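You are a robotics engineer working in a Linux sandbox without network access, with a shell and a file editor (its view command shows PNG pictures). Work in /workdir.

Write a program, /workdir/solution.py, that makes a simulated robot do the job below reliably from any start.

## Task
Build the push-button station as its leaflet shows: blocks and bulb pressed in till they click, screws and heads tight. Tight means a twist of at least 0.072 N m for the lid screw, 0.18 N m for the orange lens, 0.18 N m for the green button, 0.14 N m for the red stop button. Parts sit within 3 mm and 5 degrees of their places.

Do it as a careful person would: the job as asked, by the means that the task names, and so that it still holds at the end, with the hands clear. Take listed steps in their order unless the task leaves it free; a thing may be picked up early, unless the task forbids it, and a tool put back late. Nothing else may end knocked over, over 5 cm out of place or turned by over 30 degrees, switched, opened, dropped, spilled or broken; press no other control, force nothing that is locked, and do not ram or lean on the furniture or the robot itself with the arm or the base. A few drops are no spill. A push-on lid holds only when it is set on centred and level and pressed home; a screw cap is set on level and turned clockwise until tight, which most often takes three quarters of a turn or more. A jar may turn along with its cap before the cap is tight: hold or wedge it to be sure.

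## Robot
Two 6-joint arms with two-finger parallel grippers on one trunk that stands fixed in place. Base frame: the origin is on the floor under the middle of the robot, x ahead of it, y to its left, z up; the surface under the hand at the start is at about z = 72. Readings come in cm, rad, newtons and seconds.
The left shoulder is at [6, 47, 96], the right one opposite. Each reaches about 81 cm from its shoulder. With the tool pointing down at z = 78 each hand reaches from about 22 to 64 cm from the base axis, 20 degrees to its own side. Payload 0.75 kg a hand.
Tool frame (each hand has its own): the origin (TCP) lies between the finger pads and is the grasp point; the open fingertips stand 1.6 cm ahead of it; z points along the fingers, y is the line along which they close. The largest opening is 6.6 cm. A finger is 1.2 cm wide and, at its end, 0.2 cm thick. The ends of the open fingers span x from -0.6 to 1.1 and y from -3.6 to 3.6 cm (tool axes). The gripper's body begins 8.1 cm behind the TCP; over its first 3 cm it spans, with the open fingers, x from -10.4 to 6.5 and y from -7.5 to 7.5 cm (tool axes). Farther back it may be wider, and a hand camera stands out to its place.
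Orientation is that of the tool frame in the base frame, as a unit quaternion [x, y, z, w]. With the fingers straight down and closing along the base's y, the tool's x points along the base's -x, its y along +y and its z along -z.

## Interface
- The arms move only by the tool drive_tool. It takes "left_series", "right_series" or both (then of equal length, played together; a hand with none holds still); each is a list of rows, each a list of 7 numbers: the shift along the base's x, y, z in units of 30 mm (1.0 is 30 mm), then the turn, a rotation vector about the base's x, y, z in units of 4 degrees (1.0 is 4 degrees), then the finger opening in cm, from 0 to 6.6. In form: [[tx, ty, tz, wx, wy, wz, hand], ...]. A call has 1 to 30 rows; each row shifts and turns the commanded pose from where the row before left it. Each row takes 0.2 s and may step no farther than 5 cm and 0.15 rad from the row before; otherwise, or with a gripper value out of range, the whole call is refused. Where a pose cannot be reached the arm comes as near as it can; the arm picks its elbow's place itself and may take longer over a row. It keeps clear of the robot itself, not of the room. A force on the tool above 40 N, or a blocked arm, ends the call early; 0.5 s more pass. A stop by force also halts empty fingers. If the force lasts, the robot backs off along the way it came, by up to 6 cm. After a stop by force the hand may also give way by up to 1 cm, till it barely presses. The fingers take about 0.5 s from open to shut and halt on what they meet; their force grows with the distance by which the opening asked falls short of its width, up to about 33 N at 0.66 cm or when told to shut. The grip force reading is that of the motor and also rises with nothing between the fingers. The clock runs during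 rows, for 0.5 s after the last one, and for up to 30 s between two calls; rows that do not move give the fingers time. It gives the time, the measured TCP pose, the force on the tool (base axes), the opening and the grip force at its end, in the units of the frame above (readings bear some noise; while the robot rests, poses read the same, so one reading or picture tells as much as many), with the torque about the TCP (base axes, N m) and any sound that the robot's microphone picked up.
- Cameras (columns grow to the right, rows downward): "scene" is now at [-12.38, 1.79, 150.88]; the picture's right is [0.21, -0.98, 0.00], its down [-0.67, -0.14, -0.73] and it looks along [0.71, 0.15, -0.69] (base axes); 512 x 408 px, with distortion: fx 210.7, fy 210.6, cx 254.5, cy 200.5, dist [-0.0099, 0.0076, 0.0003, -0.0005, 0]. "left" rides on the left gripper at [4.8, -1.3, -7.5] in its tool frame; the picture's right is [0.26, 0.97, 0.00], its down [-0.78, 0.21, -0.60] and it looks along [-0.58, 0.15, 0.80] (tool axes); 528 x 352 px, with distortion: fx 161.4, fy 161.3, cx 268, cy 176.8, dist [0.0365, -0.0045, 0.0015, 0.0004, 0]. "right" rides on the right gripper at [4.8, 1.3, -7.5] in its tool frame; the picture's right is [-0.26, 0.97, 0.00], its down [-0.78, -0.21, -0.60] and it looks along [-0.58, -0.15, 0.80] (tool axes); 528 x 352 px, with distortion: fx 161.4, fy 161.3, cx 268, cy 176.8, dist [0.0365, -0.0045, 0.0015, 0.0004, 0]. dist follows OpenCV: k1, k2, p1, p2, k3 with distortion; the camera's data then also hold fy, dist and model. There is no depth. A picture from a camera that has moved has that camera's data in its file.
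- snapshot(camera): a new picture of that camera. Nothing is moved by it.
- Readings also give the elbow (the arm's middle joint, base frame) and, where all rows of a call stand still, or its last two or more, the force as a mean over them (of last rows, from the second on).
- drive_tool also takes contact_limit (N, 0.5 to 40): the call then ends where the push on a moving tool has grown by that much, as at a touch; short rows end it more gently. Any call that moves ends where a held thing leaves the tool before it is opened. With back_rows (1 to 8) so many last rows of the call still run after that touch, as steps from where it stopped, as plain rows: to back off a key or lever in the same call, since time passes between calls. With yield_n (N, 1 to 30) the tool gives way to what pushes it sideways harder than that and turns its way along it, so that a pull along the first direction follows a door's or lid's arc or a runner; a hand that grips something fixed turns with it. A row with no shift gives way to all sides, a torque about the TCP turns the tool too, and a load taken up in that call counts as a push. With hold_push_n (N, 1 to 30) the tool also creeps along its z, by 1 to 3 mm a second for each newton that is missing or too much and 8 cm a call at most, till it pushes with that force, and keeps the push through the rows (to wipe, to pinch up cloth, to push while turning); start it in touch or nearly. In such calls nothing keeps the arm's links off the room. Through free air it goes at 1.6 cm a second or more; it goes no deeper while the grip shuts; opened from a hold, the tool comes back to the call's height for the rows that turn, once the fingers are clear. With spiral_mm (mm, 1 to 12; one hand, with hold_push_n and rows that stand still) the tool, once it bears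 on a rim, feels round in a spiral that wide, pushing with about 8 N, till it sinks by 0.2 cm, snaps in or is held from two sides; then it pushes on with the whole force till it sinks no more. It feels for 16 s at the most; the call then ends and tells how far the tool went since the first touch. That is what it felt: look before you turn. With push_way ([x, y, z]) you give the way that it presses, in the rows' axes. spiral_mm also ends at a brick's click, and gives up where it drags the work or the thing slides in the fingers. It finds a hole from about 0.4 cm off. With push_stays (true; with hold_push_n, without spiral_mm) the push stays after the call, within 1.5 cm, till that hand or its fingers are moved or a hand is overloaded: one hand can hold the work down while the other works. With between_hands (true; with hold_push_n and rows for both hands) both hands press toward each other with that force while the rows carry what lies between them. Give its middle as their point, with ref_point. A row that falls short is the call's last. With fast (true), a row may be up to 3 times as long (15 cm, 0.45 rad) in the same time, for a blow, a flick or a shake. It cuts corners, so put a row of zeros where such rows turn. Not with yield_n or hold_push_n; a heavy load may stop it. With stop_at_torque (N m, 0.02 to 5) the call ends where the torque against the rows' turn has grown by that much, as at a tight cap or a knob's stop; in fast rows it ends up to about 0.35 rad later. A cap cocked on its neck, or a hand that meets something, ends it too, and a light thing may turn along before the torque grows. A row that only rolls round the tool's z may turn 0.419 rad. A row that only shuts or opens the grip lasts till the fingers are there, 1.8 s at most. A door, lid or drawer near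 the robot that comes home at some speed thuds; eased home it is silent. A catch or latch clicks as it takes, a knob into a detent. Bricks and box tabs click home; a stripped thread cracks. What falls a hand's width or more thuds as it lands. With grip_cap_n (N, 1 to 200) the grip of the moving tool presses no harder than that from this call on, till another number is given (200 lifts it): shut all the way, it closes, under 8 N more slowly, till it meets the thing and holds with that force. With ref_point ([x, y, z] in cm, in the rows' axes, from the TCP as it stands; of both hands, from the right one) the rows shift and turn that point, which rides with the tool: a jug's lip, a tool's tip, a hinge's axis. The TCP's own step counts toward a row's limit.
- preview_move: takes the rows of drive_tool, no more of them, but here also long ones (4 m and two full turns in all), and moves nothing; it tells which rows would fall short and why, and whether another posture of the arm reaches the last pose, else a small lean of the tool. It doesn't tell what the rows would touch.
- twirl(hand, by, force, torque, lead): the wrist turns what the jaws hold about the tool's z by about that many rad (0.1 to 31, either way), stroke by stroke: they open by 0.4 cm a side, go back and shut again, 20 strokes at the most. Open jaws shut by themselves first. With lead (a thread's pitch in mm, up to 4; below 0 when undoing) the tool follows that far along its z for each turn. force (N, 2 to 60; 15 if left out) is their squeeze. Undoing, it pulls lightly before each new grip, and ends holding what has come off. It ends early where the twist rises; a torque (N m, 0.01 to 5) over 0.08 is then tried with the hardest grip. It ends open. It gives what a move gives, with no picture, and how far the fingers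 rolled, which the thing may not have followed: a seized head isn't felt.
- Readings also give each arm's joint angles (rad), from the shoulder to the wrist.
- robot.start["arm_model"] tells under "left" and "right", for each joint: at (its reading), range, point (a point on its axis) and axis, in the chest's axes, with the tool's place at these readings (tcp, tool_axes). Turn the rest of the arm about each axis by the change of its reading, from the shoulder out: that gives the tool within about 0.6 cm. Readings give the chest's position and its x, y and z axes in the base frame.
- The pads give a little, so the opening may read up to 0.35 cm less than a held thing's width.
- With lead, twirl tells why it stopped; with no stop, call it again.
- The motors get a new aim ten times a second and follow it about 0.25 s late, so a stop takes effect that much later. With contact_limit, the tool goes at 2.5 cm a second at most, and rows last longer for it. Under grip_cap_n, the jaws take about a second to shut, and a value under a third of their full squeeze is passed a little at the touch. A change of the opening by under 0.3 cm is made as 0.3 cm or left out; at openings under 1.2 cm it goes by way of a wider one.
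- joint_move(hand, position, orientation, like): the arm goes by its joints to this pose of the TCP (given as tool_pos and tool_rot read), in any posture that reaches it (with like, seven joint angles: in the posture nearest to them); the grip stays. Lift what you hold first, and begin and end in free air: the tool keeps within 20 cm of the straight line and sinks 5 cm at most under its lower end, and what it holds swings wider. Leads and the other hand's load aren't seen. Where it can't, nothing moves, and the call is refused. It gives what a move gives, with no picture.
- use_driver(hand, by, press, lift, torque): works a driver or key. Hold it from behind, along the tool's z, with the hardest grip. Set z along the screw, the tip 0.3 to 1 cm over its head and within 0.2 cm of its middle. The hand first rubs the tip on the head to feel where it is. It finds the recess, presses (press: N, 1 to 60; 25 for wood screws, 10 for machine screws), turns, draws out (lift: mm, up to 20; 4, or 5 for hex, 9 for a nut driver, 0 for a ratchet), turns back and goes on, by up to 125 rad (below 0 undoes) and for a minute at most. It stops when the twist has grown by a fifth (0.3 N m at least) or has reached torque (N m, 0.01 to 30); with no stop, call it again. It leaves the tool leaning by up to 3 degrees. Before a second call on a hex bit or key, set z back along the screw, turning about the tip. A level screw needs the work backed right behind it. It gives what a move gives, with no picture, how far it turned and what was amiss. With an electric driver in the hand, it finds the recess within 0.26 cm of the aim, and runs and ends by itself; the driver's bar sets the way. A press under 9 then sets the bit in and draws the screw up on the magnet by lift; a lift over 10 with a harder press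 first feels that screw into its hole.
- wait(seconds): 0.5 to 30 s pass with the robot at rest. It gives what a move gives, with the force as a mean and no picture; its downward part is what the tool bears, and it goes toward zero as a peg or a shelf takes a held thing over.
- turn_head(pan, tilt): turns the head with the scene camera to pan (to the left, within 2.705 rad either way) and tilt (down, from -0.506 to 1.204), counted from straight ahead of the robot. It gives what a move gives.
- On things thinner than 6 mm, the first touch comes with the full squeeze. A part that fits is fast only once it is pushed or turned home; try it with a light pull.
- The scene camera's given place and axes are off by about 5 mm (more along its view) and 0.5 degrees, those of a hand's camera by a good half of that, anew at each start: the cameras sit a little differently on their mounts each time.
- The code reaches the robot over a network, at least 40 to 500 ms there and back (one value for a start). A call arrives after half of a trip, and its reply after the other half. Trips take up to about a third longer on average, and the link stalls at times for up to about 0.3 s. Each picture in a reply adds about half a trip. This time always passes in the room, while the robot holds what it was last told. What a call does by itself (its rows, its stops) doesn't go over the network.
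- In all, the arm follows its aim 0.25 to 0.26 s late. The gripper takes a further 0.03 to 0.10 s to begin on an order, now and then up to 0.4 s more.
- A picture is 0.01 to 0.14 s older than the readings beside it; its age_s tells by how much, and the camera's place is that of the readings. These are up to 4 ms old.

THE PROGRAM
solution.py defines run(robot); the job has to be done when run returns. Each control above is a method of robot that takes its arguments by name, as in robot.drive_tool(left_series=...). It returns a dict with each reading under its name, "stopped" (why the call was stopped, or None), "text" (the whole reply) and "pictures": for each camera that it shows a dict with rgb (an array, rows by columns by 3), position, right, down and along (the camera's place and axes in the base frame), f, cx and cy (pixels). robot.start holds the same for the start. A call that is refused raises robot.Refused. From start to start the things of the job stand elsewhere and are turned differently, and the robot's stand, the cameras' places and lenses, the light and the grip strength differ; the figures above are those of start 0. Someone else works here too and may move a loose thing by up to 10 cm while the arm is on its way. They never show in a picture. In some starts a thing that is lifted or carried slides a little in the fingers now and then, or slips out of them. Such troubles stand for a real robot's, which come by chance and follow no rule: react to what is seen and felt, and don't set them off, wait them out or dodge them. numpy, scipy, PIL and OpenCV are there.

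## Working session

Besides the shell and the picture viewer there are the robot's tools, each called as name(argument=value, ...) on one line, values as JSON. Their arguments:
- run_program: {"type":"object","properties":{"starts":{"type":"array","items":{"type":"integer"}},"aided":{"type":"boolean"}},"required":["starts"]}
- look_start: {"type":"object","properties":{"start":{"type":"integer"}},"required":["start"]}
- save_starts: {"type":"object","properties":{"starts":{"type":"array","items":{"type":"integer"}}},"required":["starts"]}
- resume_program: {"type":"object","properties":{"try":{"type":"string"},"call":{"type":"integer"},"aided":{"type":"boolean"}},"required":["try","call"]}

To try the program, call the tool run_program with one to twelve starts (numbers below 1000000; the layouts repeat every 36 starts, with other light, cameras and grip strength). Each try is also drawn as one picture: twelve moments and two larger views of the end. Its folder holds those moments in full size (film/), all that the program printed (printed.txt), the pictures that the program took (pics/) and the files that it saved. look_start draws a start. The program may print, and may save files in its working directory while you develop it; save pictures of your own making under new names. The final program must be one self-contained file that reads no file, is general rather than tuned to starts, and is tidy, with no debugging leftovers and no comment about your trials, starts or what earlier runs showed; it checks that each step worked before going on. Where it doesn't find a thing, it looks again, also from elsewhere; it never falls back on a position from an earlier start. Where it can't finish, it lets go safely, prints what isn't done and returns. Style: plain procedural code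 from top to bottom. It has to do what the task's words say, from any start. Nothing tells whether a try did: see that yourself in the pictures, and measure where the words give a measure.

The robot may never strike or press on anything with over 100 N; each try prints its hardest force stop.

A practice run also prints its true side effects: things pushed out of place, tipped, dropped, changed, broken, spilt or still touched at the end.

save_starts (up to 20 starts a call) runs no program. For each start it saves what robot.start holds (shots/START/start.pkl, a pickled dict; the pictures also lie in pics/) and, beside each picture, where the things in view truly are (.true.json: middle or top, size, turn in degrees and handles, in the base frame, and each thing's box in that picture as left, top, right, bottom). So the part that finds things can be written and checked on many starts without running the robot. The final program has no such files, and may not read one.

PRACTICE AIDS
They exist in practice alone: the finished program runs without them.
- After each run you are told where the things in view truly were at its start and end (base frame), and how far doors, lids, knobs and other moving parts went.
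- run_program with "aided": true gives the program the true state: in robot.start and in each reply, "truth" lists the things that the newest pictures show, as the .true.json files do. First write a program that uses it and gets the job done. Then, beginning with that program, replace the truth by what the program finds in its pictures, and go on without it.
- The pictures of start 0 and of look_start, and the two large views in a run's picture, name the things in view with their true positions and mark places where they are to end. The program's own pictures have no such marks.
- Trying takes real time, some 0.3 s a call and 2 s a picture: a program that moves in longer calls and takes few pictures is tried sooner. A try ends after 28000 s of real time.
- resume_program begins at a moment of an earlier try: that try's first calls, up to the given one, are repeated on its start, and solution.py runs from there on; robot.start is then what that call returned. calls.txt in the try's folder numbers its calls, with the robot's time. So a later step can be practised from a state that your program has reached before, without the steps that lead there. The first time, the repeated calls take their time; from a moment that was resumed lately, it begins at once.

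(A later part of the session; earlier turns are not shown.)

```bash
cd /workdir && cat src/70_planning.py src/80_handling.py src/85_fitting.py src/86_tightening.py src/87_station.py
```

```text
# ---------------------------------------------------------------- planning grips and regrips

def grips_of(part):
    """Every way to hold a part: the tool's poses in the part's frame, the widths gripped and the costs."""
    grips = []
    for middle, axis, width, cost in part["grips"]:
        points = finger_points(width + 0.15)
        for turn, flip, bite in product(np.radians(range(0, 360, 10)), (1, -1), (0.5, 0.28)):
            along = rot(turn * axis) @ (X if axis[2] else -Z)
            R = np.c_[np.cross(flip * axis, along), flip * axis, along]
            G = pose(R, middle - R @ (PAD_X, 0, FINGER_TIP - bite))
            placed = apply(G, points)
            if not any(((placed @ planes[:, :3].T + planes[:, 3]).max(1) < 0).any() for _, planes in part["shape"]["solids"]):
                grips.append((G, width, cost + 1.5 * (0.5 - bite)))
    return [np.array(column) for column in zip(*grips)]


def alike(part, T):
    """The poses in which a part looks as it does at T, as far as they matter for gripping it."""
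    turns = part["turns"]
    if turns == ROUND and abs(T[2, 2]) < 0.75:
        T, turns = T @ pose(rot_z(atan2(T[2, 1], T[2, 0]))), 2
    return [T @ pose(rot_z(2 * pi * k / turns)) for k in range(turns)]


def posture_cost(q):
    """High where the arm is near its limits or nearly straight in the elbow or the wrist."""
    within = ((q > JOINT_LOW + 0.1) & (q < JOINT_HIGH - (0.1, 0.02, 0.1, 0.1, 0.1, 0.1))).all(-1)
    within &= (q[..., 2] > 0.5) & (np.abs(q[..., 3]) < 2) & (q[..., 4] > 0.22)
    return np.where(within, 6 * (1.05 - q[..., 2]).clip(0) ** 2 + 3 * (0.75 - q[..., 4]).clip(0) ** 2
                    + 0.01 * q[..., 5] ** 2, np.inf)


def holding_costs(arm, room, poses, grips):
    """For each pose of a part and each grip, how awkward it is to take the part or to let it go."""
    tools, widths, _ = grips
    heights = np.einsum("pi,gij->pgj", poses[:, 2, :3], tools[:, :3, :3])
    costs = np.full(heights.shape[:2], np.inf)
    for width in np.unique(widths):
        p, g = np.nonzero((heights[..., 2] < -0.45) & (np.abs(heights[..., 1]) < 0.6) & (widths == width))
        T = poses[p] @ tools[g]
        cost = posture_cost(readings_for(arm, T)) + 0.4 * np.arccos(-T[:, 2, 2].clip(-1, 1)) ** 2 + 2 * T[:, 2, 1] ** 2
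        p, g, T, cost = (column[np.isfinite(cost)] for column in (p, g, T, cost))
        tight = clearance(room["fine"], T, np.vstack([finger_points(width + 0.1), finger_points(width + 0.6)]))
        spread = clearance(room["fine"], T, finger_points(width + 1.5))
        body = clearance(room["wide"], T, BODY_POINTS)
        cost += 4 * (0.15 - tight).clip(0) + 0.3 * (spread < 0) + 0.7 * (1 - body).clip(0) ** 2
        costs[p, g] = np.where((tight > 0) & (body > -1.5), cost, np.inf)
    return costs


def free_spots(cell, room, radius):
    """Bare spots of the board on which a part can be put down: one handy for each arm and two between them."""
    bare = np.uint8(np.abs(room["fine"] - BOARD_TOP) < 0.05)
    space = cv2.distanceTransform(bare, cv2.DIST_L2, 5)[::5, ::5] * MAP_STEP
    points = np.dstack([*(np.indices(space.shape) * 5 * MAP_STEP + MAP_CORNER[:, None, None]), 0 * space + BOARD_TOP])
    left, right = (np.linalg.norm((points - shoulder(hand))[..., :2], axis=-1) for hand in SIDE)
    cramped = 4 * (radius + 3.5 - space).clip(0) + 1000 * (space < radius + 0.7)
    if cell["lane"]:
        cramped += 1000 * ((points @ cell["lane"]["solids"][0][1][:, :3].T + cell["lane"]["solids"][0][1][:, 3]).max(-1) < radius + 1)
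    spots = []
    for cost in (np.abs(left - 44), np.abs(right - 44), 2 * np.maximum(left, right), 2 * np.maximum(left, right)):
        if cramped.min() < 1000:
            spots.append(points.reshape(-1, 3)[(cost + cramped + 0.05 * np.abs(points[..., 1])).argmin()])
            cramped = cramped + 1000 * (np.linalg.norm(points - spots[-1], axis=-1) < 5)
    return spots


def resting_places(cell, room, part):
    """Poses in which a part can be put down on the board, each with its cost."""
    return [(resting(part, rot_z(2 * pi * yaw / 24) @ upright(up), spot, BOARD_TOP), 1.5 + 0.3 * k)
            for spot in free_spots(cell, room, part["radius"]) for k, up in enumerate(part["rests"][:part["steady"]])
            for yaw in range(24 // part["turns"] if abs(up[2]) == 1 else 24)]


def plan(cell, name, goals):
    """The first move of the easiest way to bring a part to one of the goal poses, with regrips where needed."""
    part, room = PARTS[name], relief(cell, [name])
    arms, grips = list(cell["arms"].values()), grips_of(part)
    for stops in ([], resting_places(cell, room, part)):
        places = [(cell["poses"][name], np.inf)] + [(T, 0) for T in goals] + stops
        owner, poses = map(np.array, zip(*[(k, T) for k, (place, _) in enumerate(places) for T in alike(part, place)]))
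        final = (owner > 0) & (owner <= len(goals))
        costs = np.array([holding_costs(arm, room, poses, grips) for arm in arms]) * (1 + final[:, None])
        tolls, remaining = np.array([toll for _, toll in places])[owner], np.where(final, 0, np.inf)
        for _ in range(4):
            leaving = costs + remaining[:, None]
            taking = costs + leaving.min(1, keepdims=True) + grips[2]
            best = np.minimum.reduceat(taking.min((0, 2)), np.searchsorted(owner, range(len(places))))
            remaining = np.where(final, 0, best[owner] + tolls)
        if best[0] < 1.7:
            break
    if not np.isfinite(best[0]):
        raise Setback(f"there is no way to take the {name} to its place")
    first = taking[:, owner == 0]
    hand, start, grip = np.unravel_index(first.argmin(), first.shape)
    end = leaving[hand, :, grip].argmin()
    return {"arm": arms[hand], "from": poses[start], "to": poses[end], "final": final[end], "grip": grips[0][grip],
            "width": grips[1][grip], "cost": best[0]}


def costs_as_held(cell, arm, poses):
    """How awkward it is to bring the held part to each of some poses, as it now sits in the hand."""
    grips = [np.array([inverse(arm["in hand"])]), np.array([arm["gap"]]), None]
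    return holding_costs(arm, relief(cell), np.array(poses), grips)[:, 0]
# ---------------------------------------------------------------- picking up and putting down

TIPS = np.array([PAD_X, 0, FINGER_TIP])


def sight(cell, view, name, without=()):
    """Where a thing on the bench appears in a view from near by, and the share of its edges that were found."""
    T, shape = cell["poses"][name], CASE if name == "case" else PARTS[name]["shape"]
    return fit([view], shape, T, near_pose(T, (0.3, 0.3, 0.05), (0.7, 0.7, 4)), (6, 3, 2), solids_about(cell, [name, *without]))[:2]


def opening_for(cell, name, T, width):
    """The widest useful opening at which the fingers have room at T."""
    room = relief(cell, [name])["fine"]
    return next((width + extra for extra in (2.0, 1.5, 1.0) if clearance(room, T, finger_points(width + extra + 0.3)) > 0), width + 0.6)


def grip(cell, arm, force):
    drive(cell, arm, [arm["aim"]], 0, grip_cap_n=force)
    drive(cell, arm, [arm["aim"]] * 2, 0)


def fit_in_hand(view, shape, in_hand):
    """Fits a part that is pinched between the fingers: it can slide along the pads and pivot between them."""
    tool, pads = view["tool"], shift(TIPS - 0.3 * Z)
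    spread = np.r_[0.15, 0.03, 0.15, np.radians([2, 6, 2])]

    def prior(T):
        return difference(inverse(tool) @ T @ inverse(in_hand) @ pads, pads) / spread

    T, found, length = fit([view], shape, tool @ in_hand, prior, (8, 4, 2, 2))
    return inverse(tool) @ T, found * length / (length + 20)


def look_at_hand(cell, arm):
    """Measures how the held part sits between the fingers. Returns the picture, with the part as a solid in it."""
    view, shape = photograph(cell, arm), PARTS[arm["holds"]]["shape"]
    fits = [fit_in_hand(view, shape, arm["in hand"])]
    if fits[0][1] < 0.7:
        slides = product((-0.4, 0, 0.4), (-0.3, 0.15, 0.6), (-0.5, 0, 0.5))
        fits += [fit_in_hand(view, shape, pose(rot_y(a), TIPS + (x, 0, z)) @ shift(-TIPS) @ arm["in hand"]) for x, z, a in slides]
    in_hand, found = max(fits, key=lambda result: result[1] + 0.08 * (result is fits[0]))
    debug("hand", cell, view, shape, view["tool"] @ in_hand, fits[0][1], found, difference(in_hand @ inverse(arm["in hand"]) @ shift(TIPS), shift(TIPS)), arm["gap"])
    if arm["gap"] < 0.2 or found < 0.25:
        raise Setback(f"the {arm['holds']} has slipped")
    arm["in hand"] = in_hand
    view["solids"] = view["solids"] + moved(shape, view["tool"] @ in_hand)["solids"]
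    return view


def pick(cell, name, move):
    arm, part, width = move["arm"], PARTS[name], move["width"]
    cell["poses"][name] = move["from"]
    T = move["from"] @ move["grip"]
    up = unit(Z - T[:3, 2])
    make_way(cell, arm)
    travel(cell, arm, shift(4.5 * up) @ T, 6.6)
    view = photograph(cell, arm)
    seen, found = sight(cell, view, name)
    debug("hover", cell, view, part["shape"], seen, found, difference(seen, move["from"]))
    if found < 0.3:
        raise Setback(f"the {name} is not where it was")
    if part["turns"] == ROUND:
        seen = seen @ pose(rot_z(-yaw_of(inverse(move["from"]) @ seen)))
    T = seen @ move["grip"]
    arm["opening"] = opening_for(cell, name, T, width)
    align(cell, arm, shift(0.6 * Z) @ T, TIPS, 0.1)
    lower(cell, arm, TIPS, apply(T, TIPS))
    debug("down", cell, difference(tool_pose(arm), T))
    grip(cell, arm, 200)
    debug("grip", cell, arm["gap"], width, difference(tool_pose(arm), T))
    actual = inverse(T) @ tool_pose(arm)
    arm["in hand"] = inverse(move["grip"] @ pose(rot_y(rot_vector(actual[:3, :3])[1]), actual[:3, 3] * (1, 0, 1)))
    arm["holds"] = name
    cell["poses"].pop(name)
    glide(cell, arm, shift(4 * Z) @ tool_pose(arm))
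    if not -0.45 < arm["gap"] - width < 0.3:
        raise Setback(f"the {name} was not gripped")
    look_at_hand(cell, arm)


def let_go(cell, arm):
    name, T = arm["holds"], tool_pose(arm)
    cell["poses"][name], arm["holds"] = T @ arm["in hand"], None
    set_fingers(cell, arm, opening_for(cell, name, T, arm["gap"] + 0.1), 3)
    shift_command(cell, arm, [k * Z for k in (0.5, 1.2, 2.5, 4)])


def carry(cell, arm, goal, height):
    """Brings the held part to a height above a goal, also if it slides on the way. Returns the picture from there."""
    for _ in range(3):
        before = arm["in hand"]
        travel(cell, arm, shift(height * Z) @ goal @ inverse(before))
        view = look_at_hand(cell, arm)
        if np.linalg.norm(difference(arm["in hand"], before) * (1, 1, 1, 3, 3, 3)) < 0.4:
            return view
        if costs_as_held(cell, arm, [goal])[0] > 3:
            break
    raise Setback(f"the {arm['holds']} has slid too far")


def put_down(cell, arm, goal):
    carry(cell, arm, goal, 3)
    middle = apply(arm["in hand"], PARTS[arm["holds"]]["middle"])
    T = goal @ inverse(arm["in hand"])
    align(cell, arm, shift(0.5 * Z) @ T, middle, 0.5)
    height = lower(cell, arm, middle, apply(T, middle) - 0.1 * Z)
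    debug("put", cell, height)
    let_go(cell, arm)
# ---------------------------------------------------------------- fitting parts

FEELING = [(0, 0)] + [(r * cos(2.4 * k), r * sin(2.4 * k)) for k in range(1, 24) for r in [0.045 * k ** 0.5]]


def station_shape(cell):
    return join(CASE, *[moved(PARTS[name]["shape"], T) for name, T in cell["fitted"].items()])


def move_station(cell, T):
    case = standing(*T[:2, 3], BOARD_TOP, yaw_of(T))
    cell["poses"].update({name: case @ place for name, place in cell["fitted"].items()}, case=case)


def sight_station(cell, view):
    """Where the case, with all that is fitted to it, appears in a view."""
    T, shape = cell["poses"]["case"], station_shape(cell)
    others = solids_about(cell, ["case", *cell["fitted"]])
    seen, found, _ = fit([view], shape, T, near_pose(T, (0.4, 0.4, 0.1), (0.5, 0.5, 2)), (8, 4, 2, 2), others)
    debug("station", cell, view, shape, seen, found, difference(seen, T))
    move_station(cell, seen)
    return seen


def height_over(arm, goal):
    return (tool_pose(arm) @ arm["in hand"])[2, 3] - goal[2, 3]


def feel_round(cell, arm):
    """Lets the held part seek its hole under a light push."""
    rows = {arm["hand"] + "_series": [[0] * 6 + [arm["opening"]]] * 3}
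    take_readings(cell, cell["robot"].drive_tool(**rows, hold_push_n=3, spiral_mm=3, push_way=[0, 0, -1]))
    arm["aim"], arm["synced"] = arm["q"].copy(), False


def set_in(cell, arm, place):
    """Brings the held part over its place in the case's frame and feels its way past the entry."""
    entry = PARTS[arm["holds"]]["entry"]
    for offset in FEELING[:4]:
        goal = sight_station(cell, carry(cell, arm, cell["poses"]["case"] @ place, entry + 3)) @ place
        align(cell, arm, shift((entry + 0.5) * Z) @ goal @ inverse(arm["in hand"]), arm["in hand"][:3, 3], 0.3)
        goal = sight_station(cell, look_at_hand(cell, arm)) @ place
        foot = arm["in hand"][:3, 3]
        miss = align(cell, arm, shift((*offset, entry + 0.2)) @ goal @ inverse(arm["in hand"]), foot, 0.05)
        height = lower(cell, arm, foot, goal[:3, 3], give=0.35)
        debug("lower", cell, np.array(offset), miss, entry - height, difference(tool_pose(arm) @ arm["in hand"], goal), arm["force"])
        if height > entry - 0.19:
            feel_round(cell, arm)
            height = height_over(arm, goal)
            debug("felt", cell, entry - height, difference(tool_pose(arm) @ arm["in hand"], goal), arm["force"])
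        if height <= entry - 0.19:
            return goal
        shift_command(cell, arm, [k * Z for k in (0.5, 1, 2, 3)])
    raise Setback(f"the {arm['holds']} did not go in")


def press(cell, arm, goal, most):
    aim = arm["aim"]
    clicks = cell["clicks"]
    for force in range(8, most + 8, 4):
        send(cell, arm, [aim + bearing(arm, -force * Z)] * 2)
        debug("press", cell, force, difference(tool_pose(arm) @ arm["in hand"], goal), arm["force"], cell["clicks"])
        if cell["clicks"] > clicks or np.linalg.norm(arm["force"]) > most:
            break
    send(cell, arm, [aim])


def fetch(cell, name, goals):
    """Gets a part into a hand in a grip that suits one of the goals. Returns the arm and that goal."""
    for _ in range(6):
        locate(cell, name)
        move = plan(cell, name, goals)
        debug('PLAN',cell,name,move['arm']['hand'],move['final'],move['cost'],move['width'],(move['from']@move['grip'])[:3,2],(move['to']@move['grip'])[:3,2])
        pick(cell, name, move)
        if move["final"]:
            return move["arm"], move["to"]
        put_down(cell, move["arm"], move["to"])
    raise Setback(f"no good grip on the {name} was found")


def check_place(cell, arm, name, place):
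    """Measures from three sides how a part sits in the station."""
    shape, others = PARTS[name]["shape"], solids_about(cell, [name])
    views = look_from(cell, arm, close_poses(cell, arm, middle_of(cell, name) + Z, [name]))
    case = cell["poses"]["case"]
    case = fit(views, station_shape(cell), case, near_pose(case, (0.4, 0.4, 0.1), (0.5, 0.5, 2)), (8, 4, 2, 2), moved(shape, cell["poses"][name])["solids"])[0]
    move_station(cell, case)
    fits = [fit(views, shape, T, near_pose(T, 0.3, 5), (6, 3, 2, 2), solids_about(cell, [name])) for T in (case @ place, shift(0.6 * Z) @ case @ place, cell["poses"][name])]
    T, found, _ = max(fits, key=lambda result: result[1])
    debug("check", cell, views[0], shape, T, name, np.array([f[1] for f in fits]), difference(inverse(case) @ T, place), dump=views)
    cell["poses"][name] = T
    return place


def install(cell, name):
    part = PARTS[name]
    proud = shift(0.7 * name.endswith("screw") * Z)
    arm, goal = fetch(cell, name, [cell["poses"]["case"] @ shift(part["place"]) @ proud])
    cell["place"] = place = inverse(cell["poses"]["case"]) @ goal @ inverse(proud)
    checkpoint(cell, "held")
    clicks = cell["clicks"]
    goal = set_in(cell, arm, place)
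    if name.endswith(("block", "bulb")):
        if cell["clicks"] == clicks:
            press(cell, arm, goal, 32)
        if cell["clicks"] == clicks:
            raise Setback(f"the {name} did not click")
    else:
        height = lower(cell, arm, arm["in hand"][:3, 3], (goal @ proud)[:3, 3], give=0.6)
        debug("settle", cell, height, arm["force"])
    let_go(cell, arm)
    cell["fitted"][name] = check_place(cell, arm, name, place)
# ---------------------------------------------------------------- tightening

def take_upright(cell, arm, name, roll, offset):
    """Grips a threaded part from straight above, with its axis offset from the wrist's along the pads."""
    _, height, width = THREADS[name]

    def tool_for(case):
        spot = apply(case, PARTS[name]["place"] + (height + FINGER_TIP) * Z)
        return pointing(arm["hand"], spot, 0) @ pose(rot_z(roll)) @ shift(-offset * X)

    travel(cell, arm, shift(3 * Z) @ tool_for(cell["poses"]["case"]), width + 1.2)
    T = tool_for(sight_station(cell, photograph(cell, arm)))
    align(cell, arm, shift(0.4 * Z) @ T, TIPS, 0.07)
    lower(cell, arm, TIPS, apply(T, TIPS), give=0.3)
    grip(cell, arm, 200)
    debug("gripped", cell, apply(inverse(T) @ tool_pose(arm), TIPS) - TIPS, arm["force"], arm["gap"])


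def turn(cell, arm, step, count, **limits):
    """Rolls the wrist clockwise. Returns why it stopped early, or None."""
    way = -SIDE[arm["hand"]] * np.eye(6)[5]
    return drive(cell, arm, [arm["aim"] + way * step * (k + 1) for k in range(count)], **limits)


def release(cell, arm, opening):
    set_fingers(cell, arm, opening, 3)
    shift_command(cell, arm, [k * Z for k in (0.5, 1.2, 2.2, 3.2)])
# ---------------------------------------------------------------- moving the station

def upright_cost(arm, spots):
    """How awkward it is for an arm to stand its hand upright over each of some spots."""
    T = np.tile(pose(DOWN), (*spots.shape[:-1], 1, 1))
    T[..., :3, 3] = spots
    return posture_cost(readings_for(arm, T) * (1, 1, 1, 1, 1, 0))


def lane(start, end, margin):
    """The room that the case sweeps as it slides between two poses."""
    corners = filler((-5.5 - margin, 5.5 + margin), (-11.5 - margin, 11.5 + margin), (-1, 3))["solids"][0][0]
    return hull(np.vstack([apply(start, corners), apply(end, corners)]))


def within(shape, points):
    return any(((points @ planes[:, :3].T + planes[:, 3]).max(1) < 0).any() for _, planes in shape["solids"])


def in_the_way(cell, end):
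    swept = lane(cell["poses"]["case"], end, 1.5)
    return [name for name, T in cell["poses"].items()
            if name in PARTS and name not in cell["fitted"] and within(swept, apply(T, PARTS[name]["corners"]))]


def berth(cell):
    """A free place on the board where upright hands reach all that has to be screwed on."""
    board, case = cell["poses"]["board"], cell["poses"]["case"]
    axes = np.array([(0, y, 7.5) for y in (-SCREW_SPAN, -PITCH, 0, PITCH, SCREW_SPAN)])
    fixtures = apply(board, np.vstack([corners for corners, _ in FIXTURES["solids"][1:]]))

    def cost(T):
        reach = np.min([upright_cost(arm, apply(T, axes)) for arm in cell["arms"].values()], axis=0).max()
        return (4 * reach + 0.3 * len(in_the_way(cell, T)) + 0.02 * np.linalg.norm(T[:3, 3] - case[:3, 3])
                + 100 * within(lane(case, T, 0.7), fixtures))

    return min((board @ shift((x, y, 0)) for x in range(-8, 5) for y in range(-9, 10)), key=cost)


def slide_case(cell, goal):
    """Takes the case by one end and slides it to a goal."""
    start, grips = cell["poses"]["case"], grips_of(STATION)
    room = relief(cell, ["case", *cell["fitted"]])
    outward = np.where(grips[0][:, 1, 3] * grips[0][:, 1, 2] < -1, grips[2], np.inf)
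    costs = np.array([holding_costs(arm, room, np.array([start, goal]), grips).sum(0) + outward for arm in cell["arms"].values()])
    hand, best = np.unravel_index(costs.argmin(), costs.shape)
    arm, hold = list(cell["arms"].values())[hand], grips[0][best]
    make_way(cell, arm)
    travel(cell, arm, start @ hold @ shift(-7 * Z), 6.6)
    start = sight_station(cell, photograph(cell, arm))
    T = start @ hold
    align(cell, arm, T @ shift(-5 * Z), TIPS, 0.1, -T[:3, 2])
    lower(cell, arm, TIPS, apply(T, TIPS), -T[:3, 2], 0.8)
    grip(cell, arm, 200)
    debug("casegrip", cell, arm["hand"], costs.min(), arm["gap"], T[:3, 2], difference(tool_pose(arm), T))
    hold = inverse(start) @ tool_pose(arm)
    slack = arm["aim"] - arm["q"] + bearing(arm, 5 * Z)
    command = tool_pose(arm)
    for _ in range(6):
        step = difference(goal @ hold, tool_pose(arm)) * (1, 1, 0, 0, 0, 1)
        debug("slide", cell, step, arm["force"], tool_pose(arm)[2, 3] - (goal @ hold)[2, 3])
        if np.linalg.norm(step[:2]) < 0.25:
            break
        count = int(np.linalg.norm(step[:2]) / 0.5) + 2
        send(cell, arm, [readings_for(arm, nudge(command, step * (k + 1) / count)) + slack for k in range(count)])
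        command = nudge(command, step)
    send(cell, arm, [arm["q"] + slack - bearing(arm, 5 * Z)] * 2)
    T = tool_pose(arm)
    move_station(cell, T @ inverse(hold))
    set_fingers(cell, arm, 6.6, 3)
    shift_command(cell, arm, [-k * T[:3, 2] for k in range(1, 8)])
    view, board = photograph(cell, arm), cell["poses"]["board"]
    sight_station(cell, view)
    cell["poses"]["board"] = fit([view], BOARD, board, lying_near(board, 0.5, 1), (6, 3, 2), solids_about(cell, ["board"]))[0]
    debug("board", cell, difference(cell["poses"]["board"], board))


def bring_case_near(cell):
    """Slides the case into easy reach, after putting aside the parts that lie on its way."""
    goal = berth(cell)
    cell["lane"] = lane(cell["poses"]["case"], goal, 1.5)
    debug("berth", cell, goal[:3, 3], in_the_way(cell, goal))
    for name in in_the_way(cell, goal):
        goals = [T for T, _ in resting_places(cell, relief(cell, [name]), PARTS[name])]
        put_down(cell, *fetch(cell, name, goals))
    slide_case(cell, goal)
    cell["lane"] = None
```

```bash
cd /workdir && cat dev/base.py dev/devrun.py dev/t.sh dev/m.py dev/h1.py dev/p1.py dev/d3.py dev/d4.py; ls runs; du -sh runs; df -h . | tail -1
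```

```text
import glob,os,sys,pickle,time,json
os.environ.setdefault('OPENBLAS_NUM_THREADS','1')
for _f in sorted(glob.glob(os.environ.get('SRC','/workdir/src')+'/*.py')): exec(compile(open(_f).read(),_f,'exec'))
np.set_printoptions(precision=3,suppress=True,linewidth=200)
def rawview(pic):
    rgb=pic['rgb'].astype(np.float32)
    return dict(rgb=rgb,tone=cv2.GaussianBlur(255*(rgb/255)**2.2,(0,0),0.5),lens=np.array([[pic['f'],0,pic['cx']],[0,pic['fy'],pic['cy']],[0,0,1.]]),dist=np.array(pic['dist'],float),
        camera=pose(Rotation.from_matrix(np.c_[pic['right'],pic['down'],pic['along']]).as_matrix(),pic['position']),solids=[])
def draw(view,items,sc=2,crop=None,text='',flip=True,gamma=0.75):
    "items: (shape,T[,colour[,others]]); crop: (point3d, half)"
    im=(255*(np.clip(view['rgb'][...,::-1],0,255)/255.)**gamma).astype(np.uint8)
    o=np.zeros(2)
    if crop is not None:
        c=project(view,crop[0])[0] if len(crop[0])==3 else np.array(crop[0]); hw=np.ones(2,int)*crop[1]
        o=np.round(c-hw); im=cv2.warpAffine(im,np.float32([[1,0,-o[0]],[0,1,-o[1]]]),tuple(int(k) for k in 2*hw))
    im=cv2.resize(im,None,fx=sc,fy=sc,interpolation=cv2.INTER_CUBIC)
    for it in items:
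        sh,T=it[:2]; col=it[2] if len(it)>2 else (255,255,0)
        e=sh['edges'][visible_edges(view,sh,T,it[3] if len(it)>3 else ())]
        if not len(e): continue
        for u in project(view,apply(T,e[:,:3]))[0]:
            u=((u-o)+0.5)*sc-0.5
            cv2.circle(im,(int(round(u[0]*8)),int(round(u[1]*8))),5 if sc<3 else 8,col,-1,cv2.LINE_AA,3)
    if flip and view['rgb'].shape[0]==352: im=im[::-1,::-1].copy()
    for k,t in enumerate(text.split('\n')): cv2.putText(im,t,(4,14+14*k),0,0.45,(0,255,255),1)
    return im
def grid(ims,cols,out='/workdir/v/a.png'):
    H=max(i.shape[0] for i in ims);W=max(i.shape[1] for i in ims);R=(len(ims)+cols-1)//cols
    o=np.zeros((R*H,cols*W,3),np.uint8)
    for k,i in enumerate(ims): o[k//cols*H:k//cols*H+i.shape[0],k%cols*W:k%cols*W+i.shape[1]]=i
    cv2.imwrite(out,o)
"dev harness: logs calls, keeps views"
import base
from base import *
T0=os.times().elapsed
class Spy:
    def __init__(s,robot,n=0): s._r=robot; s.Refused=robot.Refused; s.start=robot.start; s.truth={}; s.f=open('trace.txt','w'); s.n=n; s.clock=0; s.note(robot.start); s.last=robot.start
    def note(s,r):
        for t in r.get('truth',[]): s.truth[t['name']+(str(round(t['centre'][1])) if t['name']=='lid screw' else '')]=t
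        s.clock=r.get('clock',s.clock)
    def __getattr__(s,name):
        def call(**kw):
            s.n+=1
            try: r=getattr(s._r,name)(**kw)
            except s.Refused as e: s.log('REFUSED',name,e); raise
            s.note(r); s.last=r
            notes=[l for l in r['text'].split('\n') if l and not l.startswith(('clock','left_','right_','chest','head pan','left joints','right joints','taken','truth'))]
            if notes or r.get('stopped'): s.log('NOTE',name,r.get('stopped'),notes)
            return r
        return call
    def log(s,*a): print(f'[{s.n} {s.clock:.0f}s]',*[round(float(x),3) if isinstance(x,(float,np.floating)) else x for x in a],file=s.f,flush=True)
def slim(v): return {k:x for k,x in v.items() if k not in('tone','tints','open')}
def debug(tag,cell,*a,dump=None):
    r=cell['robot']
    if a and isinstance(a[0],dict) and 'rgb' in a[0]:
        os.makedirs('dbg',exist_ok=True); v,sh,T=a[:3]; a=a[3:]
        px=project(v,apply(T,sh['edges'][:,:3]))[0].clip(0,(528,352)); c=(px.min(0)+px.max(0))/2; h=int(np.ptp(px,axis=0).max()/2+14)
        im=draw(v,[(sh,T)],sc=max(1,round(200/h)),crop=(c,h)); im=cv2.resize(im,(360,360),interpolation=cv2.INTER_AREA)
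        cv2.putText(im,f'{r.n} {tag}',(4,14),0,0.5,(0,255,255),1); cv2.imwrite(f'dbg/{r.n:04d}_{tag}.png',im)
        pickle.dump((slim(v),T),open(f'dbg/{r.n:04d}_{tag}.pkl','wb'))
    if dump: os.makedirs('dbg',exist_ok=True); pickle.dump(([slim(v) for v in dump],{k:v for k,v in cell.items() if k!='robot'},a,r.truth),open(f'dbg/{r.n:04d}_{tag}_all.pkl','wb'))
    r.log(tag,*a)
base.debug=debug
def checkpoint(cell,tag=''):
    r=cell['robot']; os.makedirs('ck',exist_ok=True); pickle.dump({k:v for k,v in cell.items() if k!='robot'},open(f'ck/{r.n}.pkl','wb')); r.log('CHECKPOINT',tag,'cpu %.0f real %.0f'%(time.process_time(),os.times().elapsed-T0))
base.checkpoint=checkpoint
def begin(robot,ck=None):
    if robot.start['clock']>0:
        start=os.getcwd().split('_')[-1]; best=None
        for f in sorted(glob.glob(f'/workdir/runs/*_{start}/ck/*.pkl')):
            run=os.path.dirname(os.path.dirname(f)); n=int(os.path.basename(f)[:-4])
            if not os.path.exists(run+'/calls.txt'): continue
            t=[float(l.split()[1]) for l in open(run+'/calls.txt') if l.split()[0]==str(n)]
            if t and (best is None or abs(t[0]-robot.start['clock'])<=best[0]): best=(abs(t[0]-robot.start['clock']),f,n)
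        cell=pickle.load(open(best[1],'rb')); cell['robot']=Spy(robot,best[2]); cell['robot'].log('RESUMED',best); return cell
    cell={"robot":Spy(robot),"arms":{h:new_arm(h) for h in SIDE},"poses":{},"clicks":0,"fitted":{},"lane":None}
    take_readings(cell,robot.start)
    search(cell,get_bearings(cell),list(PARTS)); checkpoint(cell,'survey')
    return cell
#!/bin/bash
# t.sh run [pattern] [width]
grep -E "${2:-.}" /workdir/runs/$1/trace.txt | sed -E "s/; the commanded pose is now the measured one//g; s/stopped in row [0-9]+ \((left|right) hand\)://g; s/ +/ /g; s/\[ /[/g; s/ \]/]/g; s/([ [-])0\./\1./g; s/, ' it sank.*//; s/NOTE drive_tool (None )?//" | cut -c1-${3:-170}
import sys,glob,cv2,numpy as np
from base import grid
run=sys.argv[1]; lo,hi=int(sys.argv[2]),int(sys.argv[3]); tags=sys.argv[4].split(',') if len(sys.argv)>4 and sys.argv[4] else None; sz=int(sys.argv[5]) if len(sys.argv)>5 else 300
fs=[f for f in sorted(glob.glob(f'/workdir/runs/{run}/dbg/*.png')) if lo<=int(f.split('/')[-1][:4])<=hi and (not tags or f.split('_')[-1][:-4] in tags)]
grid([cv2.resize(cv2.imread(f),(sz,sz),interpolation=cv2.INTER_AREA) for f in fs[:30]],min(len(fs),1500//sz))
from base import *
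def ld(run,n,tag):
    v,T=pickle.load(open(f'/workdir/runs/{run}/dbg/{n:04d}_{tag}.pkl','rb')); v['tone']=light_of(v['rgb']); return v,T
if __name__=='__main__':
    v0,T0=ld('017_start1',108,'hand'); H=inverse(v0['tool'])@T0; print('pads in part',apply(inverse(H),TIPS))
    v,_=ld('017_start1',111,'hand'); res=[]; t0=time.process_time()
    for x,z,a in product((-.5,0,.5),(-.5,0,.5),(-.4,0,.4)):
        B=shift(TIPS+(x,0,z))@pose(rot_y(a))@shift(-TIPS)@H
        pr=lambda T:difference(inverse(v['tool'])@T@inverse(B)@shift(TIPS),shift(TIPS))/np.r_[.3,.03,.3,.03,.2,.03]
        T,f,l=fit([v],LAMP_BLOCK,v['tool']@B,pr,(8,4,2,2)); res.append((f,l,difference(inverse(v['tool'])@T@inverse(H)@shift(TIPS),shift(TIPS)),T))
    res.sort(key=lambda r:-r[0]); print(time.process_time()-t0)
    for r in res[:10]: print(round(r[0],2),round(r[1]),r[2],apply(inverse(r[3])@v['tool'],TIPS))
    print('gravity in tool',v0['tool'][2,:3],v['tool'][2,:3])
from h1 import *
def lda(run,n,tag):
    vs,cell,a,truth=pickle.load(open(f'/workdir/runs/{run}/dbg/{n:04d}_{tag}_all.pkl','rb'))
    for v in vs: v['tone']=light_of(v['rgb'])
    return vs,cell,a,truth
if __name__=='__main__':
    run,n=sys.argv[1],int(sys.argv[2]); vs,cell,a,truth=lda(run,n,'inspect'); name,spot=a[0],a[2]
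    T,sc=recognise(cell,vs,name,spot); print(name,sc,T); cell['poses'][name]=T; p=PARTS[name]
    room=relief(cell,[name]); g=grips_of(p)
    for arm in cell['arms'].values():
        c=holding_costs(arm,room,np.array(alike(p,T)),g); print(arm['hand'],len(g[0]),np.isfinite(c).sum(),c.min())
    im=np.uint8(((room['fine']-72)*60).clip(0,255)); c=((spot[:2]-MAP_CORNER)/MAP_STEP).astype(int)
    im=cv2.resize(im[max(c[0]-50,0):c[0]+50,c[1]-50:c[1]+50][::-1,::-1],(360,360),interpolation=0)
    grid([draw(v,[(p['shape'],T)],sc=3,crop=(spot,60)) for v in vs]+[np.dstack([im]*3)],4)
from d1 import *
for s in sys.argv[1:]:
    D=load(f'/workdir/runs/016_start{s}/survey.pkl'); cell={'poses':dict(D['poses']),'arms':D['arms'],'fitted':{}}; t0=time.process_time()
    search(cell,D['views'],list(PARTS)); T=cell['poses']['lid']; R=join(RIBS,{**LID,'edges':LID['edges'][:0]})
    print(s,'missing',[n for n in PARTS if n not in cell['poses']],'lid',round(degrees(yaw_of(T))),D['truth']['station lid']['yaw']+90,[round(edges_found(D['close']['station lid'],R,t),2) for t in (T,T@pose(rot_z(pi)))],'cpu %.1f'%(time.process_time()-t0)); t0=time.process_time()
    for n,p in PARTS.items():
        goal=cell['poses']['case']@shift(p['place'])
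        if n in cell['poses']:
          try:
            m=plan(cell,n,[shift(.7*Z*('screw' in n))@goal]); tl=lambda P:degrees(acos(-(P@m['grip'])[2,2].clip(-1,1)))
            print('%s %s%s %.1f %d>%d;'%(''.join(w[0] for w in n.split())+n[-1],m['arm']['hand'][0],'!' if m['final'] else '',m['cost'],tl(m['from']),tl(m['to'])),end=' ')
          except Setback: print(n,'NOPLAN;',end=' ')
        cell['poses'][n]=goal
    print('cpu %.1f'%(time.process_time()-t0))
from d1 import *
import os
def searched(s):
    f=f'/workdir/dev/cell_{s}.pkl'
    if not os.path.exists(f):
        D=load(f'/workdir/runs/016_start{s}/survey.pkl'); cell={'poses':dict(D['poses']),'arms':D['arms'],'fitted':{}}
        search(cell,D['views'],list(PARTS)); pickle.dump(cell,open(f,'wb'))
    return pickle.load(open(f,'rb'))
if __name__=='__main__':
  for s,n in ((24,'green switch block'),(24,'red switch block'),(24,'red plate'),(13,'red switch block'),(32,'green switch block')):
    cell=searched(s); p=PARTS[n]; T=cell['poses'][n]; room=relief(cell,[n]); g=grips_of(p)
    print(s,n,'up',T[2,:3],'board',apply(inverse(cell['poses']['board']),middle_of(cell,n)))
    P=np.array(alike(p,T))
    for arm in cell['arms'].values():
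        c=holding_costs(arm,room,P,g); print(arm['hand'],len(g[0]),np.isfinite(c).sum(),c.min())
003_start7
004_start7
005_start7
006_start2
006_start7
006_start8
007_start10
007_start13
007_start20
007_start3
008_start13
008_start7
009_start7
010_start0
010_start14
010_start2
010_start24
010_start28
010_start5
011_start5
012_start5
013_start5
014_start5
014_start7
015_start5
016_start13
016_start2
016_start24
016_start32
016_start5
016_start7
017_start1
017_start7
018_start0
018_start1
018_start7
019_start7
020_start7
021_start7
022_start7
023_start0
023_start13
023_start7
024_start7
025_start0
025_start1
025_start13
025_start2
025_start7
1.8G	runs
/dev/vda        252G  3.5G   78G   5% /
```

View /workdir/start0/pics/000_scene.png

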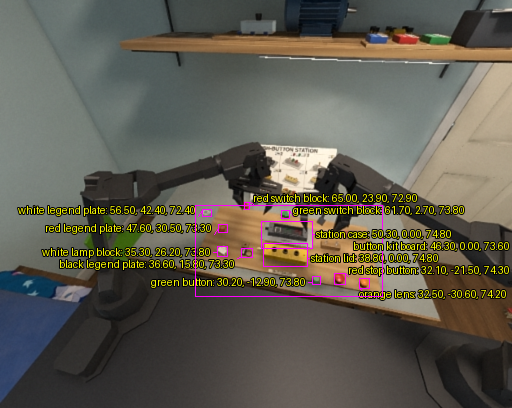

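```bash
cd /workdir && ls runs/025_start0 runs/025_start0/film; dev/t.sh 025_start0 . 200 | tail -50
```

```text
runs/025_start0:
calls.txt
ck
dbg
film
film.png
pics
printed.txt
solution.py
trace.txt

runs/025_start0/film:
00_0s.png
01_17s.png
02_40s.png
03_86s.png
04_114s.png
05_167s.png
06_214s.png
07_268s.png
08_331s.png
09_475s.png
10_592s.png
11_694s.png
[247 466s] turned [] -89.0 [.155 .062] q6 -2.777 .02 [-2.7 .7 3.7] .0
[252 479s] station .843 [-.015 .062 .015 .002 .001 -.003]
[261 492s] gripped [.015 .201 .102] [-1.18 .4 3.69] .0
[263 500s] station .811 [.029 -.091 .01 .003 .005 .001]
[263 500s] turned [] -89.0 [.234 -.475] q6 -2.773 .08 [-.5 -2. 8.7] .0
[268 513s] station .843 [-.017 .095 -.014 .002 . -.001]
[275 523s] gripped [-.009 .032 .055] [.47 -.61 1.54] .0
[277 530s] station .815 [.024 -.074 -.026 .003 .004 .003]
[277 530s] turned [] -89.0 [.27 .073] q6 -2.77 .03 [-2. 1.7 1.5] .0
[282 543s] station .836 [-.005 .051 .015 . . -.003]
[288 552s] gripped [-.016 .022 .036] [.01 .23 1.01] .0
[290 561s] station .825 [.008 -.048 -.027 .003 .003 .001]
[290 561s] turned [] -89.0 [.26 -.308] q6 -2.766 .06 [.1 . .2] .0
[295 574s] station .863 [-.002 .054 .025 -.002 . .001]
[301 582s] gripped [-.016 -.057 .061] [.52 -.24 1.34] .0
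[303 590s] station .801 [.004 -.071 -.004 .004 .005 -.001]
[303 590s] turned [] -89.0 [.439 -.304] q6 -2.761 .04 [-1.9 .8 8.] .0
[305 593s] CHECKPOINT snug cpu 32 real 820
[307 599s] station .659 [-. -.011 -.007 -.003 -.004 .]
[314 609s] gripped [-.056 .096 .009] [-.29 .55 2.37] .0
[315 609s] station .813 [.005 -.031 .058 .001 -. .]
[315 609s] turned [] -89.0 [.334 -.103] q6 .222 .01 [-.29 .55 2.37] .0
[325 618s] curve 2:3 4:4 7:6 10:2 12:5 14:5 17:4 20:0 22:3 24:5
[326 618s] station .922 [.008 .044 .035 -.007 -.008 .001]
[326 618s] turned [] -89.0 [.266 -.1] q6 -.022 .05 [-1.6 1.3 3.7] .0
[336 626s] curve 27:4 30:6 32:2 34:2 37:7 40:4 42:9 45:3 47:0 50:7
[337 626s] station .885 [-.006 -.017 .052 -.004 .009 -.001]
[337 626s] turned [] -89.0 [.229 -.139] q6 -.276 .07 [-1.6 .1 2.8] .0
[347 635s] curve 52:3 55:2 57:5 60:5 63:0 64:5 67:8 69:6 72:7 75:8
[348 635s] station .89 [.027 .015 .048 -.006 .009 .001]
[348 635s] turned [] -89.0 [.226 -.015] q6 -.525 .08 [-.5 -.4 8.6] .0
[358 643s] curve 77:8 80:6 82:10 85:9 87:3 90:7 92:2 95:2 97:4 100:4
[359 643s] station .899 [-.029 -.016 .027 -.005 .011 -.]
[359 643s] turned [] -89.0 [.233 .016] q6 -.78 .04 [-5.1 2. 5.4] .0
[363 649s] station .62 [.045 .003 -.037 .006 -.001 -.004]
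[369 657s] gripped [.073 .126 .056] [-.44 .4 .7] .0
[370 657s] station .75 [.002 -.014 .051 -.007 -.025 .002]
[370 657s] turned [] -89.0 [.353 -.109] q6 .218 .03 [-.44 .4 .7] .0
[380 666s] curve 2:-2 4:1 8:1 10:1 12:3 15:2 17:5 19:7 22:5 25:2
[381 666s] station .898 [.011 .034 .011 -.006 -.008 -.001]
[381 666s] turned [] -89.0 [.253 -.102] q6 -.031 .02 [-1.2 .9 1.6] .0
[391 674s] curve 27:4 30:0 33:1 34:4 37:6 40:9 43:2 45:7 47:2 50:6
[392 674s] station .885 [-. -.012 .057 -.005 .009 -.002]
[392 674s] turned [] -89.0 [.202 -.118] q6 -.281 .06 [.2 . 2.1] .0
[402 683s] curve 52:4 55:4 57:4 60:3 63:3 65:5 67:5 71:2 72:2 75:6
[403 683s] station .896 [.003 -.008 .026 -.005 .009 .002]
[403 683s] turned [] -89.0 [.106 -.264] q6 -.534 .06 [.2 1. 3.1] .0
[413 691s] curve 77:3 80:6 83:5 85:4 87:10 90:2 92:5 95:4 97:3 100:5
[414 691s] station .896 [-.014 -.024 .023 -.002 .01 -.002]
[414 691s] turned [] -89.0 [.052 -.255] q6 -.784 .05 [-1.2 1.3 4.3] .0
```

```bash
cd /workdir && dev/t.sh 025_start0 . 220 | awk -F'[][ ]' '$2>=140 && $2<=222' ; cd dev; python m.py 025_start0 160 222 "" 250
```

```text
[150 269s] casegrip left .129 5.79 [-.006 -.346 -.938] [.021 -.043 .06 -.002 -.004 -.002]
[150 269s] slide [-11.022 -1.993 . . -. .003] [-6.2 5.24 2.13] -.021
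[151 275s] slide [-2.94 -1.359 . . . -.07] [8.7 -.3 -4.1] -.12
[152 277s] slide [.153 .258 . . . -.007] [7.5 1.6 -2.1] -.116
[153 278s] slide [.959 .672 . . . .021] [4.6 -1.2 -1.2] -.147
[154 279s] slide [.956 .671 . . . .022] [2.8 . -3.5] -.171
[155 281s] slide [.913 .573 . . . .028] [.4 -2.6 -4.1] -.173
[160 287s] station .775 [.436 .235 .03 -.004 .002 .054]
[160 287s] board [-.19 -.114 -.006 -. . -.002]
[160 287s] CHECKPOINT berth cpu 28 real 344
[167 302s] inspect left screw .466 [47.486 -21.069 74.902]
[167 302s] PLAN left screw right True .168 .86 [-.002 .341 -.94] [.164 .3 -.94]
[169 304s] hover .45 [-.047 -.08 .001 .001 .002 -.]
[175 314s] down [-.067 -.075 -.083 .005 -.012 .004]
[177 316s] grip .79 .86 [-.094 -.077 -.123 .005 -.01 .003]
[179 318s] hand .614 .614 [-.024 -.016 -.123 .029 -.049 -.01] .79
[179 318s] CHECKPOINT held cpu 29 real 374
[181 321s] hand .545 .545 [.023 .003 -.053 -.006 -.007 .002] .79
[181 321s] station .907 [.02 .075 .016 -.005 .001 .001]
[184 326s] hand .544 .544 [.031 .005 -.05 -.005 .002 .002] .79
[184 326s] station .875 [.021 .014 . . . .003]
[192 342s] lower [0 0] [-.024 .001 .065] -.186 [.112 .232 3.836 .019 -.014 .004] [-1.4 -1.1 7.1]
[193 356s] it sank and bears again, or is held from two sides ['the right tool went since the first touch: [-.24, .46, -3.0]'
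[193 356s] felt 2.826 [-.159 .731 .824 .03 -.008 .007] [-.56 -.86 4.02]
[197 360s] settle .24 [-.9 .9 1.]
[206 373s] check left screw [.234 .201 .275] [.313 1.246 .839 .037 -.011 .012]
[206 373s] CHECKPOINT left screw cpu 31 real 485
[209 384s] station .835 [-.026 .035 -.013 .007 -.005 -.004]
[215 392s] gripped [-.046 .002 .066] [.35 -.45 .73] .0
[217 399s] station .806 [-.022 -.027 -.018 .005 .005 -.001]
[217 399s] turned [] -89.0 [.312 -.044] q6 -2.779 .01 [-1.2 . 3.5] .0
[222 412s] station .827 [.017 .094 -.03 .003 -.002 .]
```

View /workdir/v/a.png

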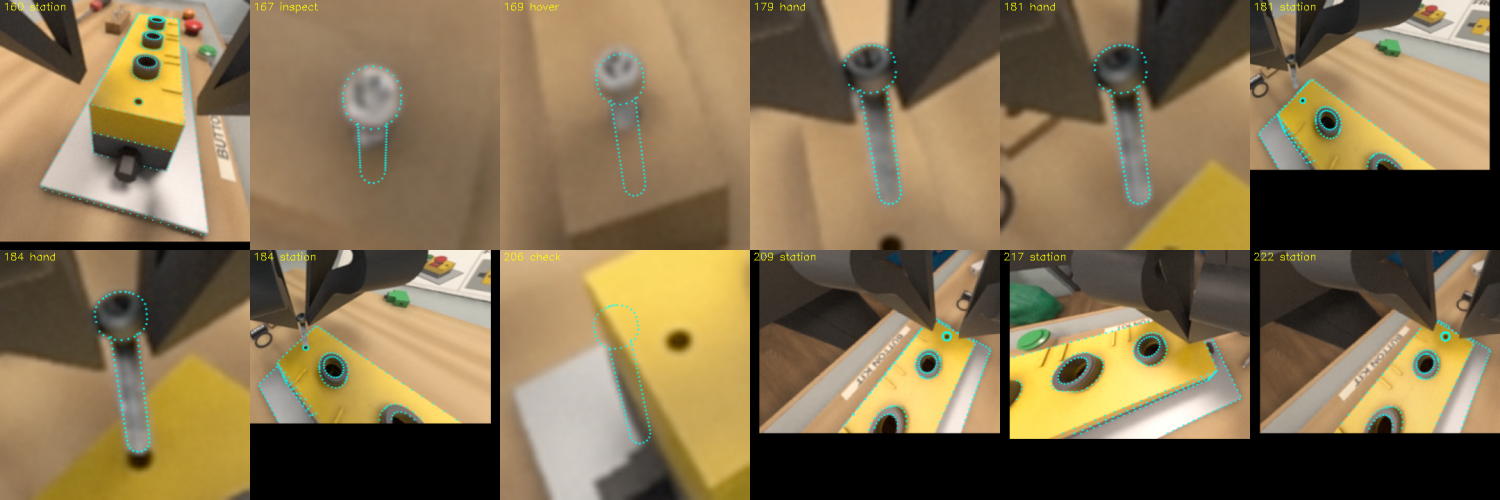

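```bash
cd /workdir && cat runs/*/trace.txt | grep -E "NOTE|REFUSED" | sed -E 's/^\[[0-9]+ [0-9]+s\] //; s/-?[0-9]+(\.[0-9]+)?/N/g; s/left|right/H/g' | cut -c1-260 | sort | uniq -c | sort -rn | head -30; grep -h SETBACK runs/*/trace.txt; grep -c " grip " runs/*/trace.txt
```

```text
     12 NOTE twirl None ['fingers rolled: N', 'strokes: N']
     11 NOTE drive_tool None ['heard: snap']
      7 NOTE drive_tool stopped in row N (H hand): it sank and bears again, or is held from two sides; the commanded pose is now the measured one ['the H tool went since the first touch: [N, N, N]', 'stopped in row N (H hand): it sank and bears again, or is held from 
      5 NOTE drive_tool stopped in row N (H hand): the held thing H the tool; the commanded pose is now the measured one ['stopped in row N (H hand): the held thing H the tool; the commanded pose is now the measured one']
      5 NOTE drive_tool None ['the H tool went since the first touch: [N, N, N]']
      4 NOTE drive_tool stopped in row N (H hand): the torque grew by the amount asked; the commanded pose is now the measured one ['stopped in row N (H hand): the torque grew by the amount asked; the commanded pose is now the measured one']
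      3 NOTE twirl the twist at the wrist rose to the torque asked for ['fingers rolled: N', 'strokes: N', 'stopped: the twist at the wrist rose to the torque asked for']
      3 NOTE drive_tool stopped in row N (H hand): the force on the tool passed its limit at N N (the readings are from after the stop); the commanded pose is now the measured one ['stops so far: N, the hardest at N N', 'stopped in row N (H hand): the force on the too
      2 NOTE twirl the grip shut on nothing ['fingers rolled: N', 'strokes: N', 'stopped: the grip shut on nothing']
      1 NOTE twirl the force on the tool changed by as much as was asked; the commanded pose is now the measured one ['stopped: the force on the tool changed by as much as was asked; the commanded pose is now the measured one', 'fingers rolled: N', 'strokes: N']
      1 NOTE drive_tool stopped in row N (H hand): it sank and bears again, or is held from two sides; the commanded pose is now the measured one ['the H tool went since the first touch: [N, N, N]', 'heard: snap', 'stopped in row N (H hand): it sank and bears again, o
[311 558s] SETBACK the left arm stopped: stopped in row 2 (left hand): the force on the tool passed its limit at 40 N (the readings are from after the stop); the commanded pose is now the measured one
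[336 642s] SETBACK no click
[296 547s] SETBACK the left arm stopped: stopped in row 2 (left hand): the force on the tool passed its limit at 47 N (the readings are from after the stop); the commanded pose is now the measured one
[373 712s] SETBACK there is no way to take the right screw to its place
[339 645s] SETBACK there is no way to take the black plate to its place
[208 405s] SETBACK the white plate was not found
runs/010_start0/trace.txt:0
runs/010_start14/trace.txt:0
runs/010_start2/trace.txt:0
runs/010_start24/trace.txt:0
runs/010_start28/trace.txt:0
runs/010_start5/trace.txt:0
runs/011_start5/trace.txt:0
runs/012_start5/trace.txt:0
runs/013_start5/trace.txt:0
runs/014_start5/trace.txt:0
runs/014_start7/trace.txt:0
runs/015_start5/trace.txt:0
runs/016_start13/trace.txt:0
runs/016_start2/trace.txt:0
runs/016_start24/trace.txt:0
runs/016_start32/trace.txt:0
runs/016_start5/trace.txt:0
runs/016_start7/trace.txt:0
runs/017_start1/trace.txt:2
runs/017_start7/trace.txt:1
runs/018_start0/trace.txt:5
runs/018_start1/trace.txt:7
runs/018_start7/trace.txt:6
runs/019_start7/trace.txt:0
runs/020_start7/trace.txt:0
runs/021_start7/trace.txt:3
runs/022_start7/trace.txt:0
runs/023_start0/trace.txt:4
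runs/023_start13/trace.txt:5
runs/023_start7/trace.txt:5
runs/024_start7/trace.txt:2
runs/025_start0/trace.txt:3
runs/025_start1/trace.txt:2
runs/025_start13/trace.txt:3
runs/025_start2/trace.txt:4
runs/025_start7/trace.txt:2
```

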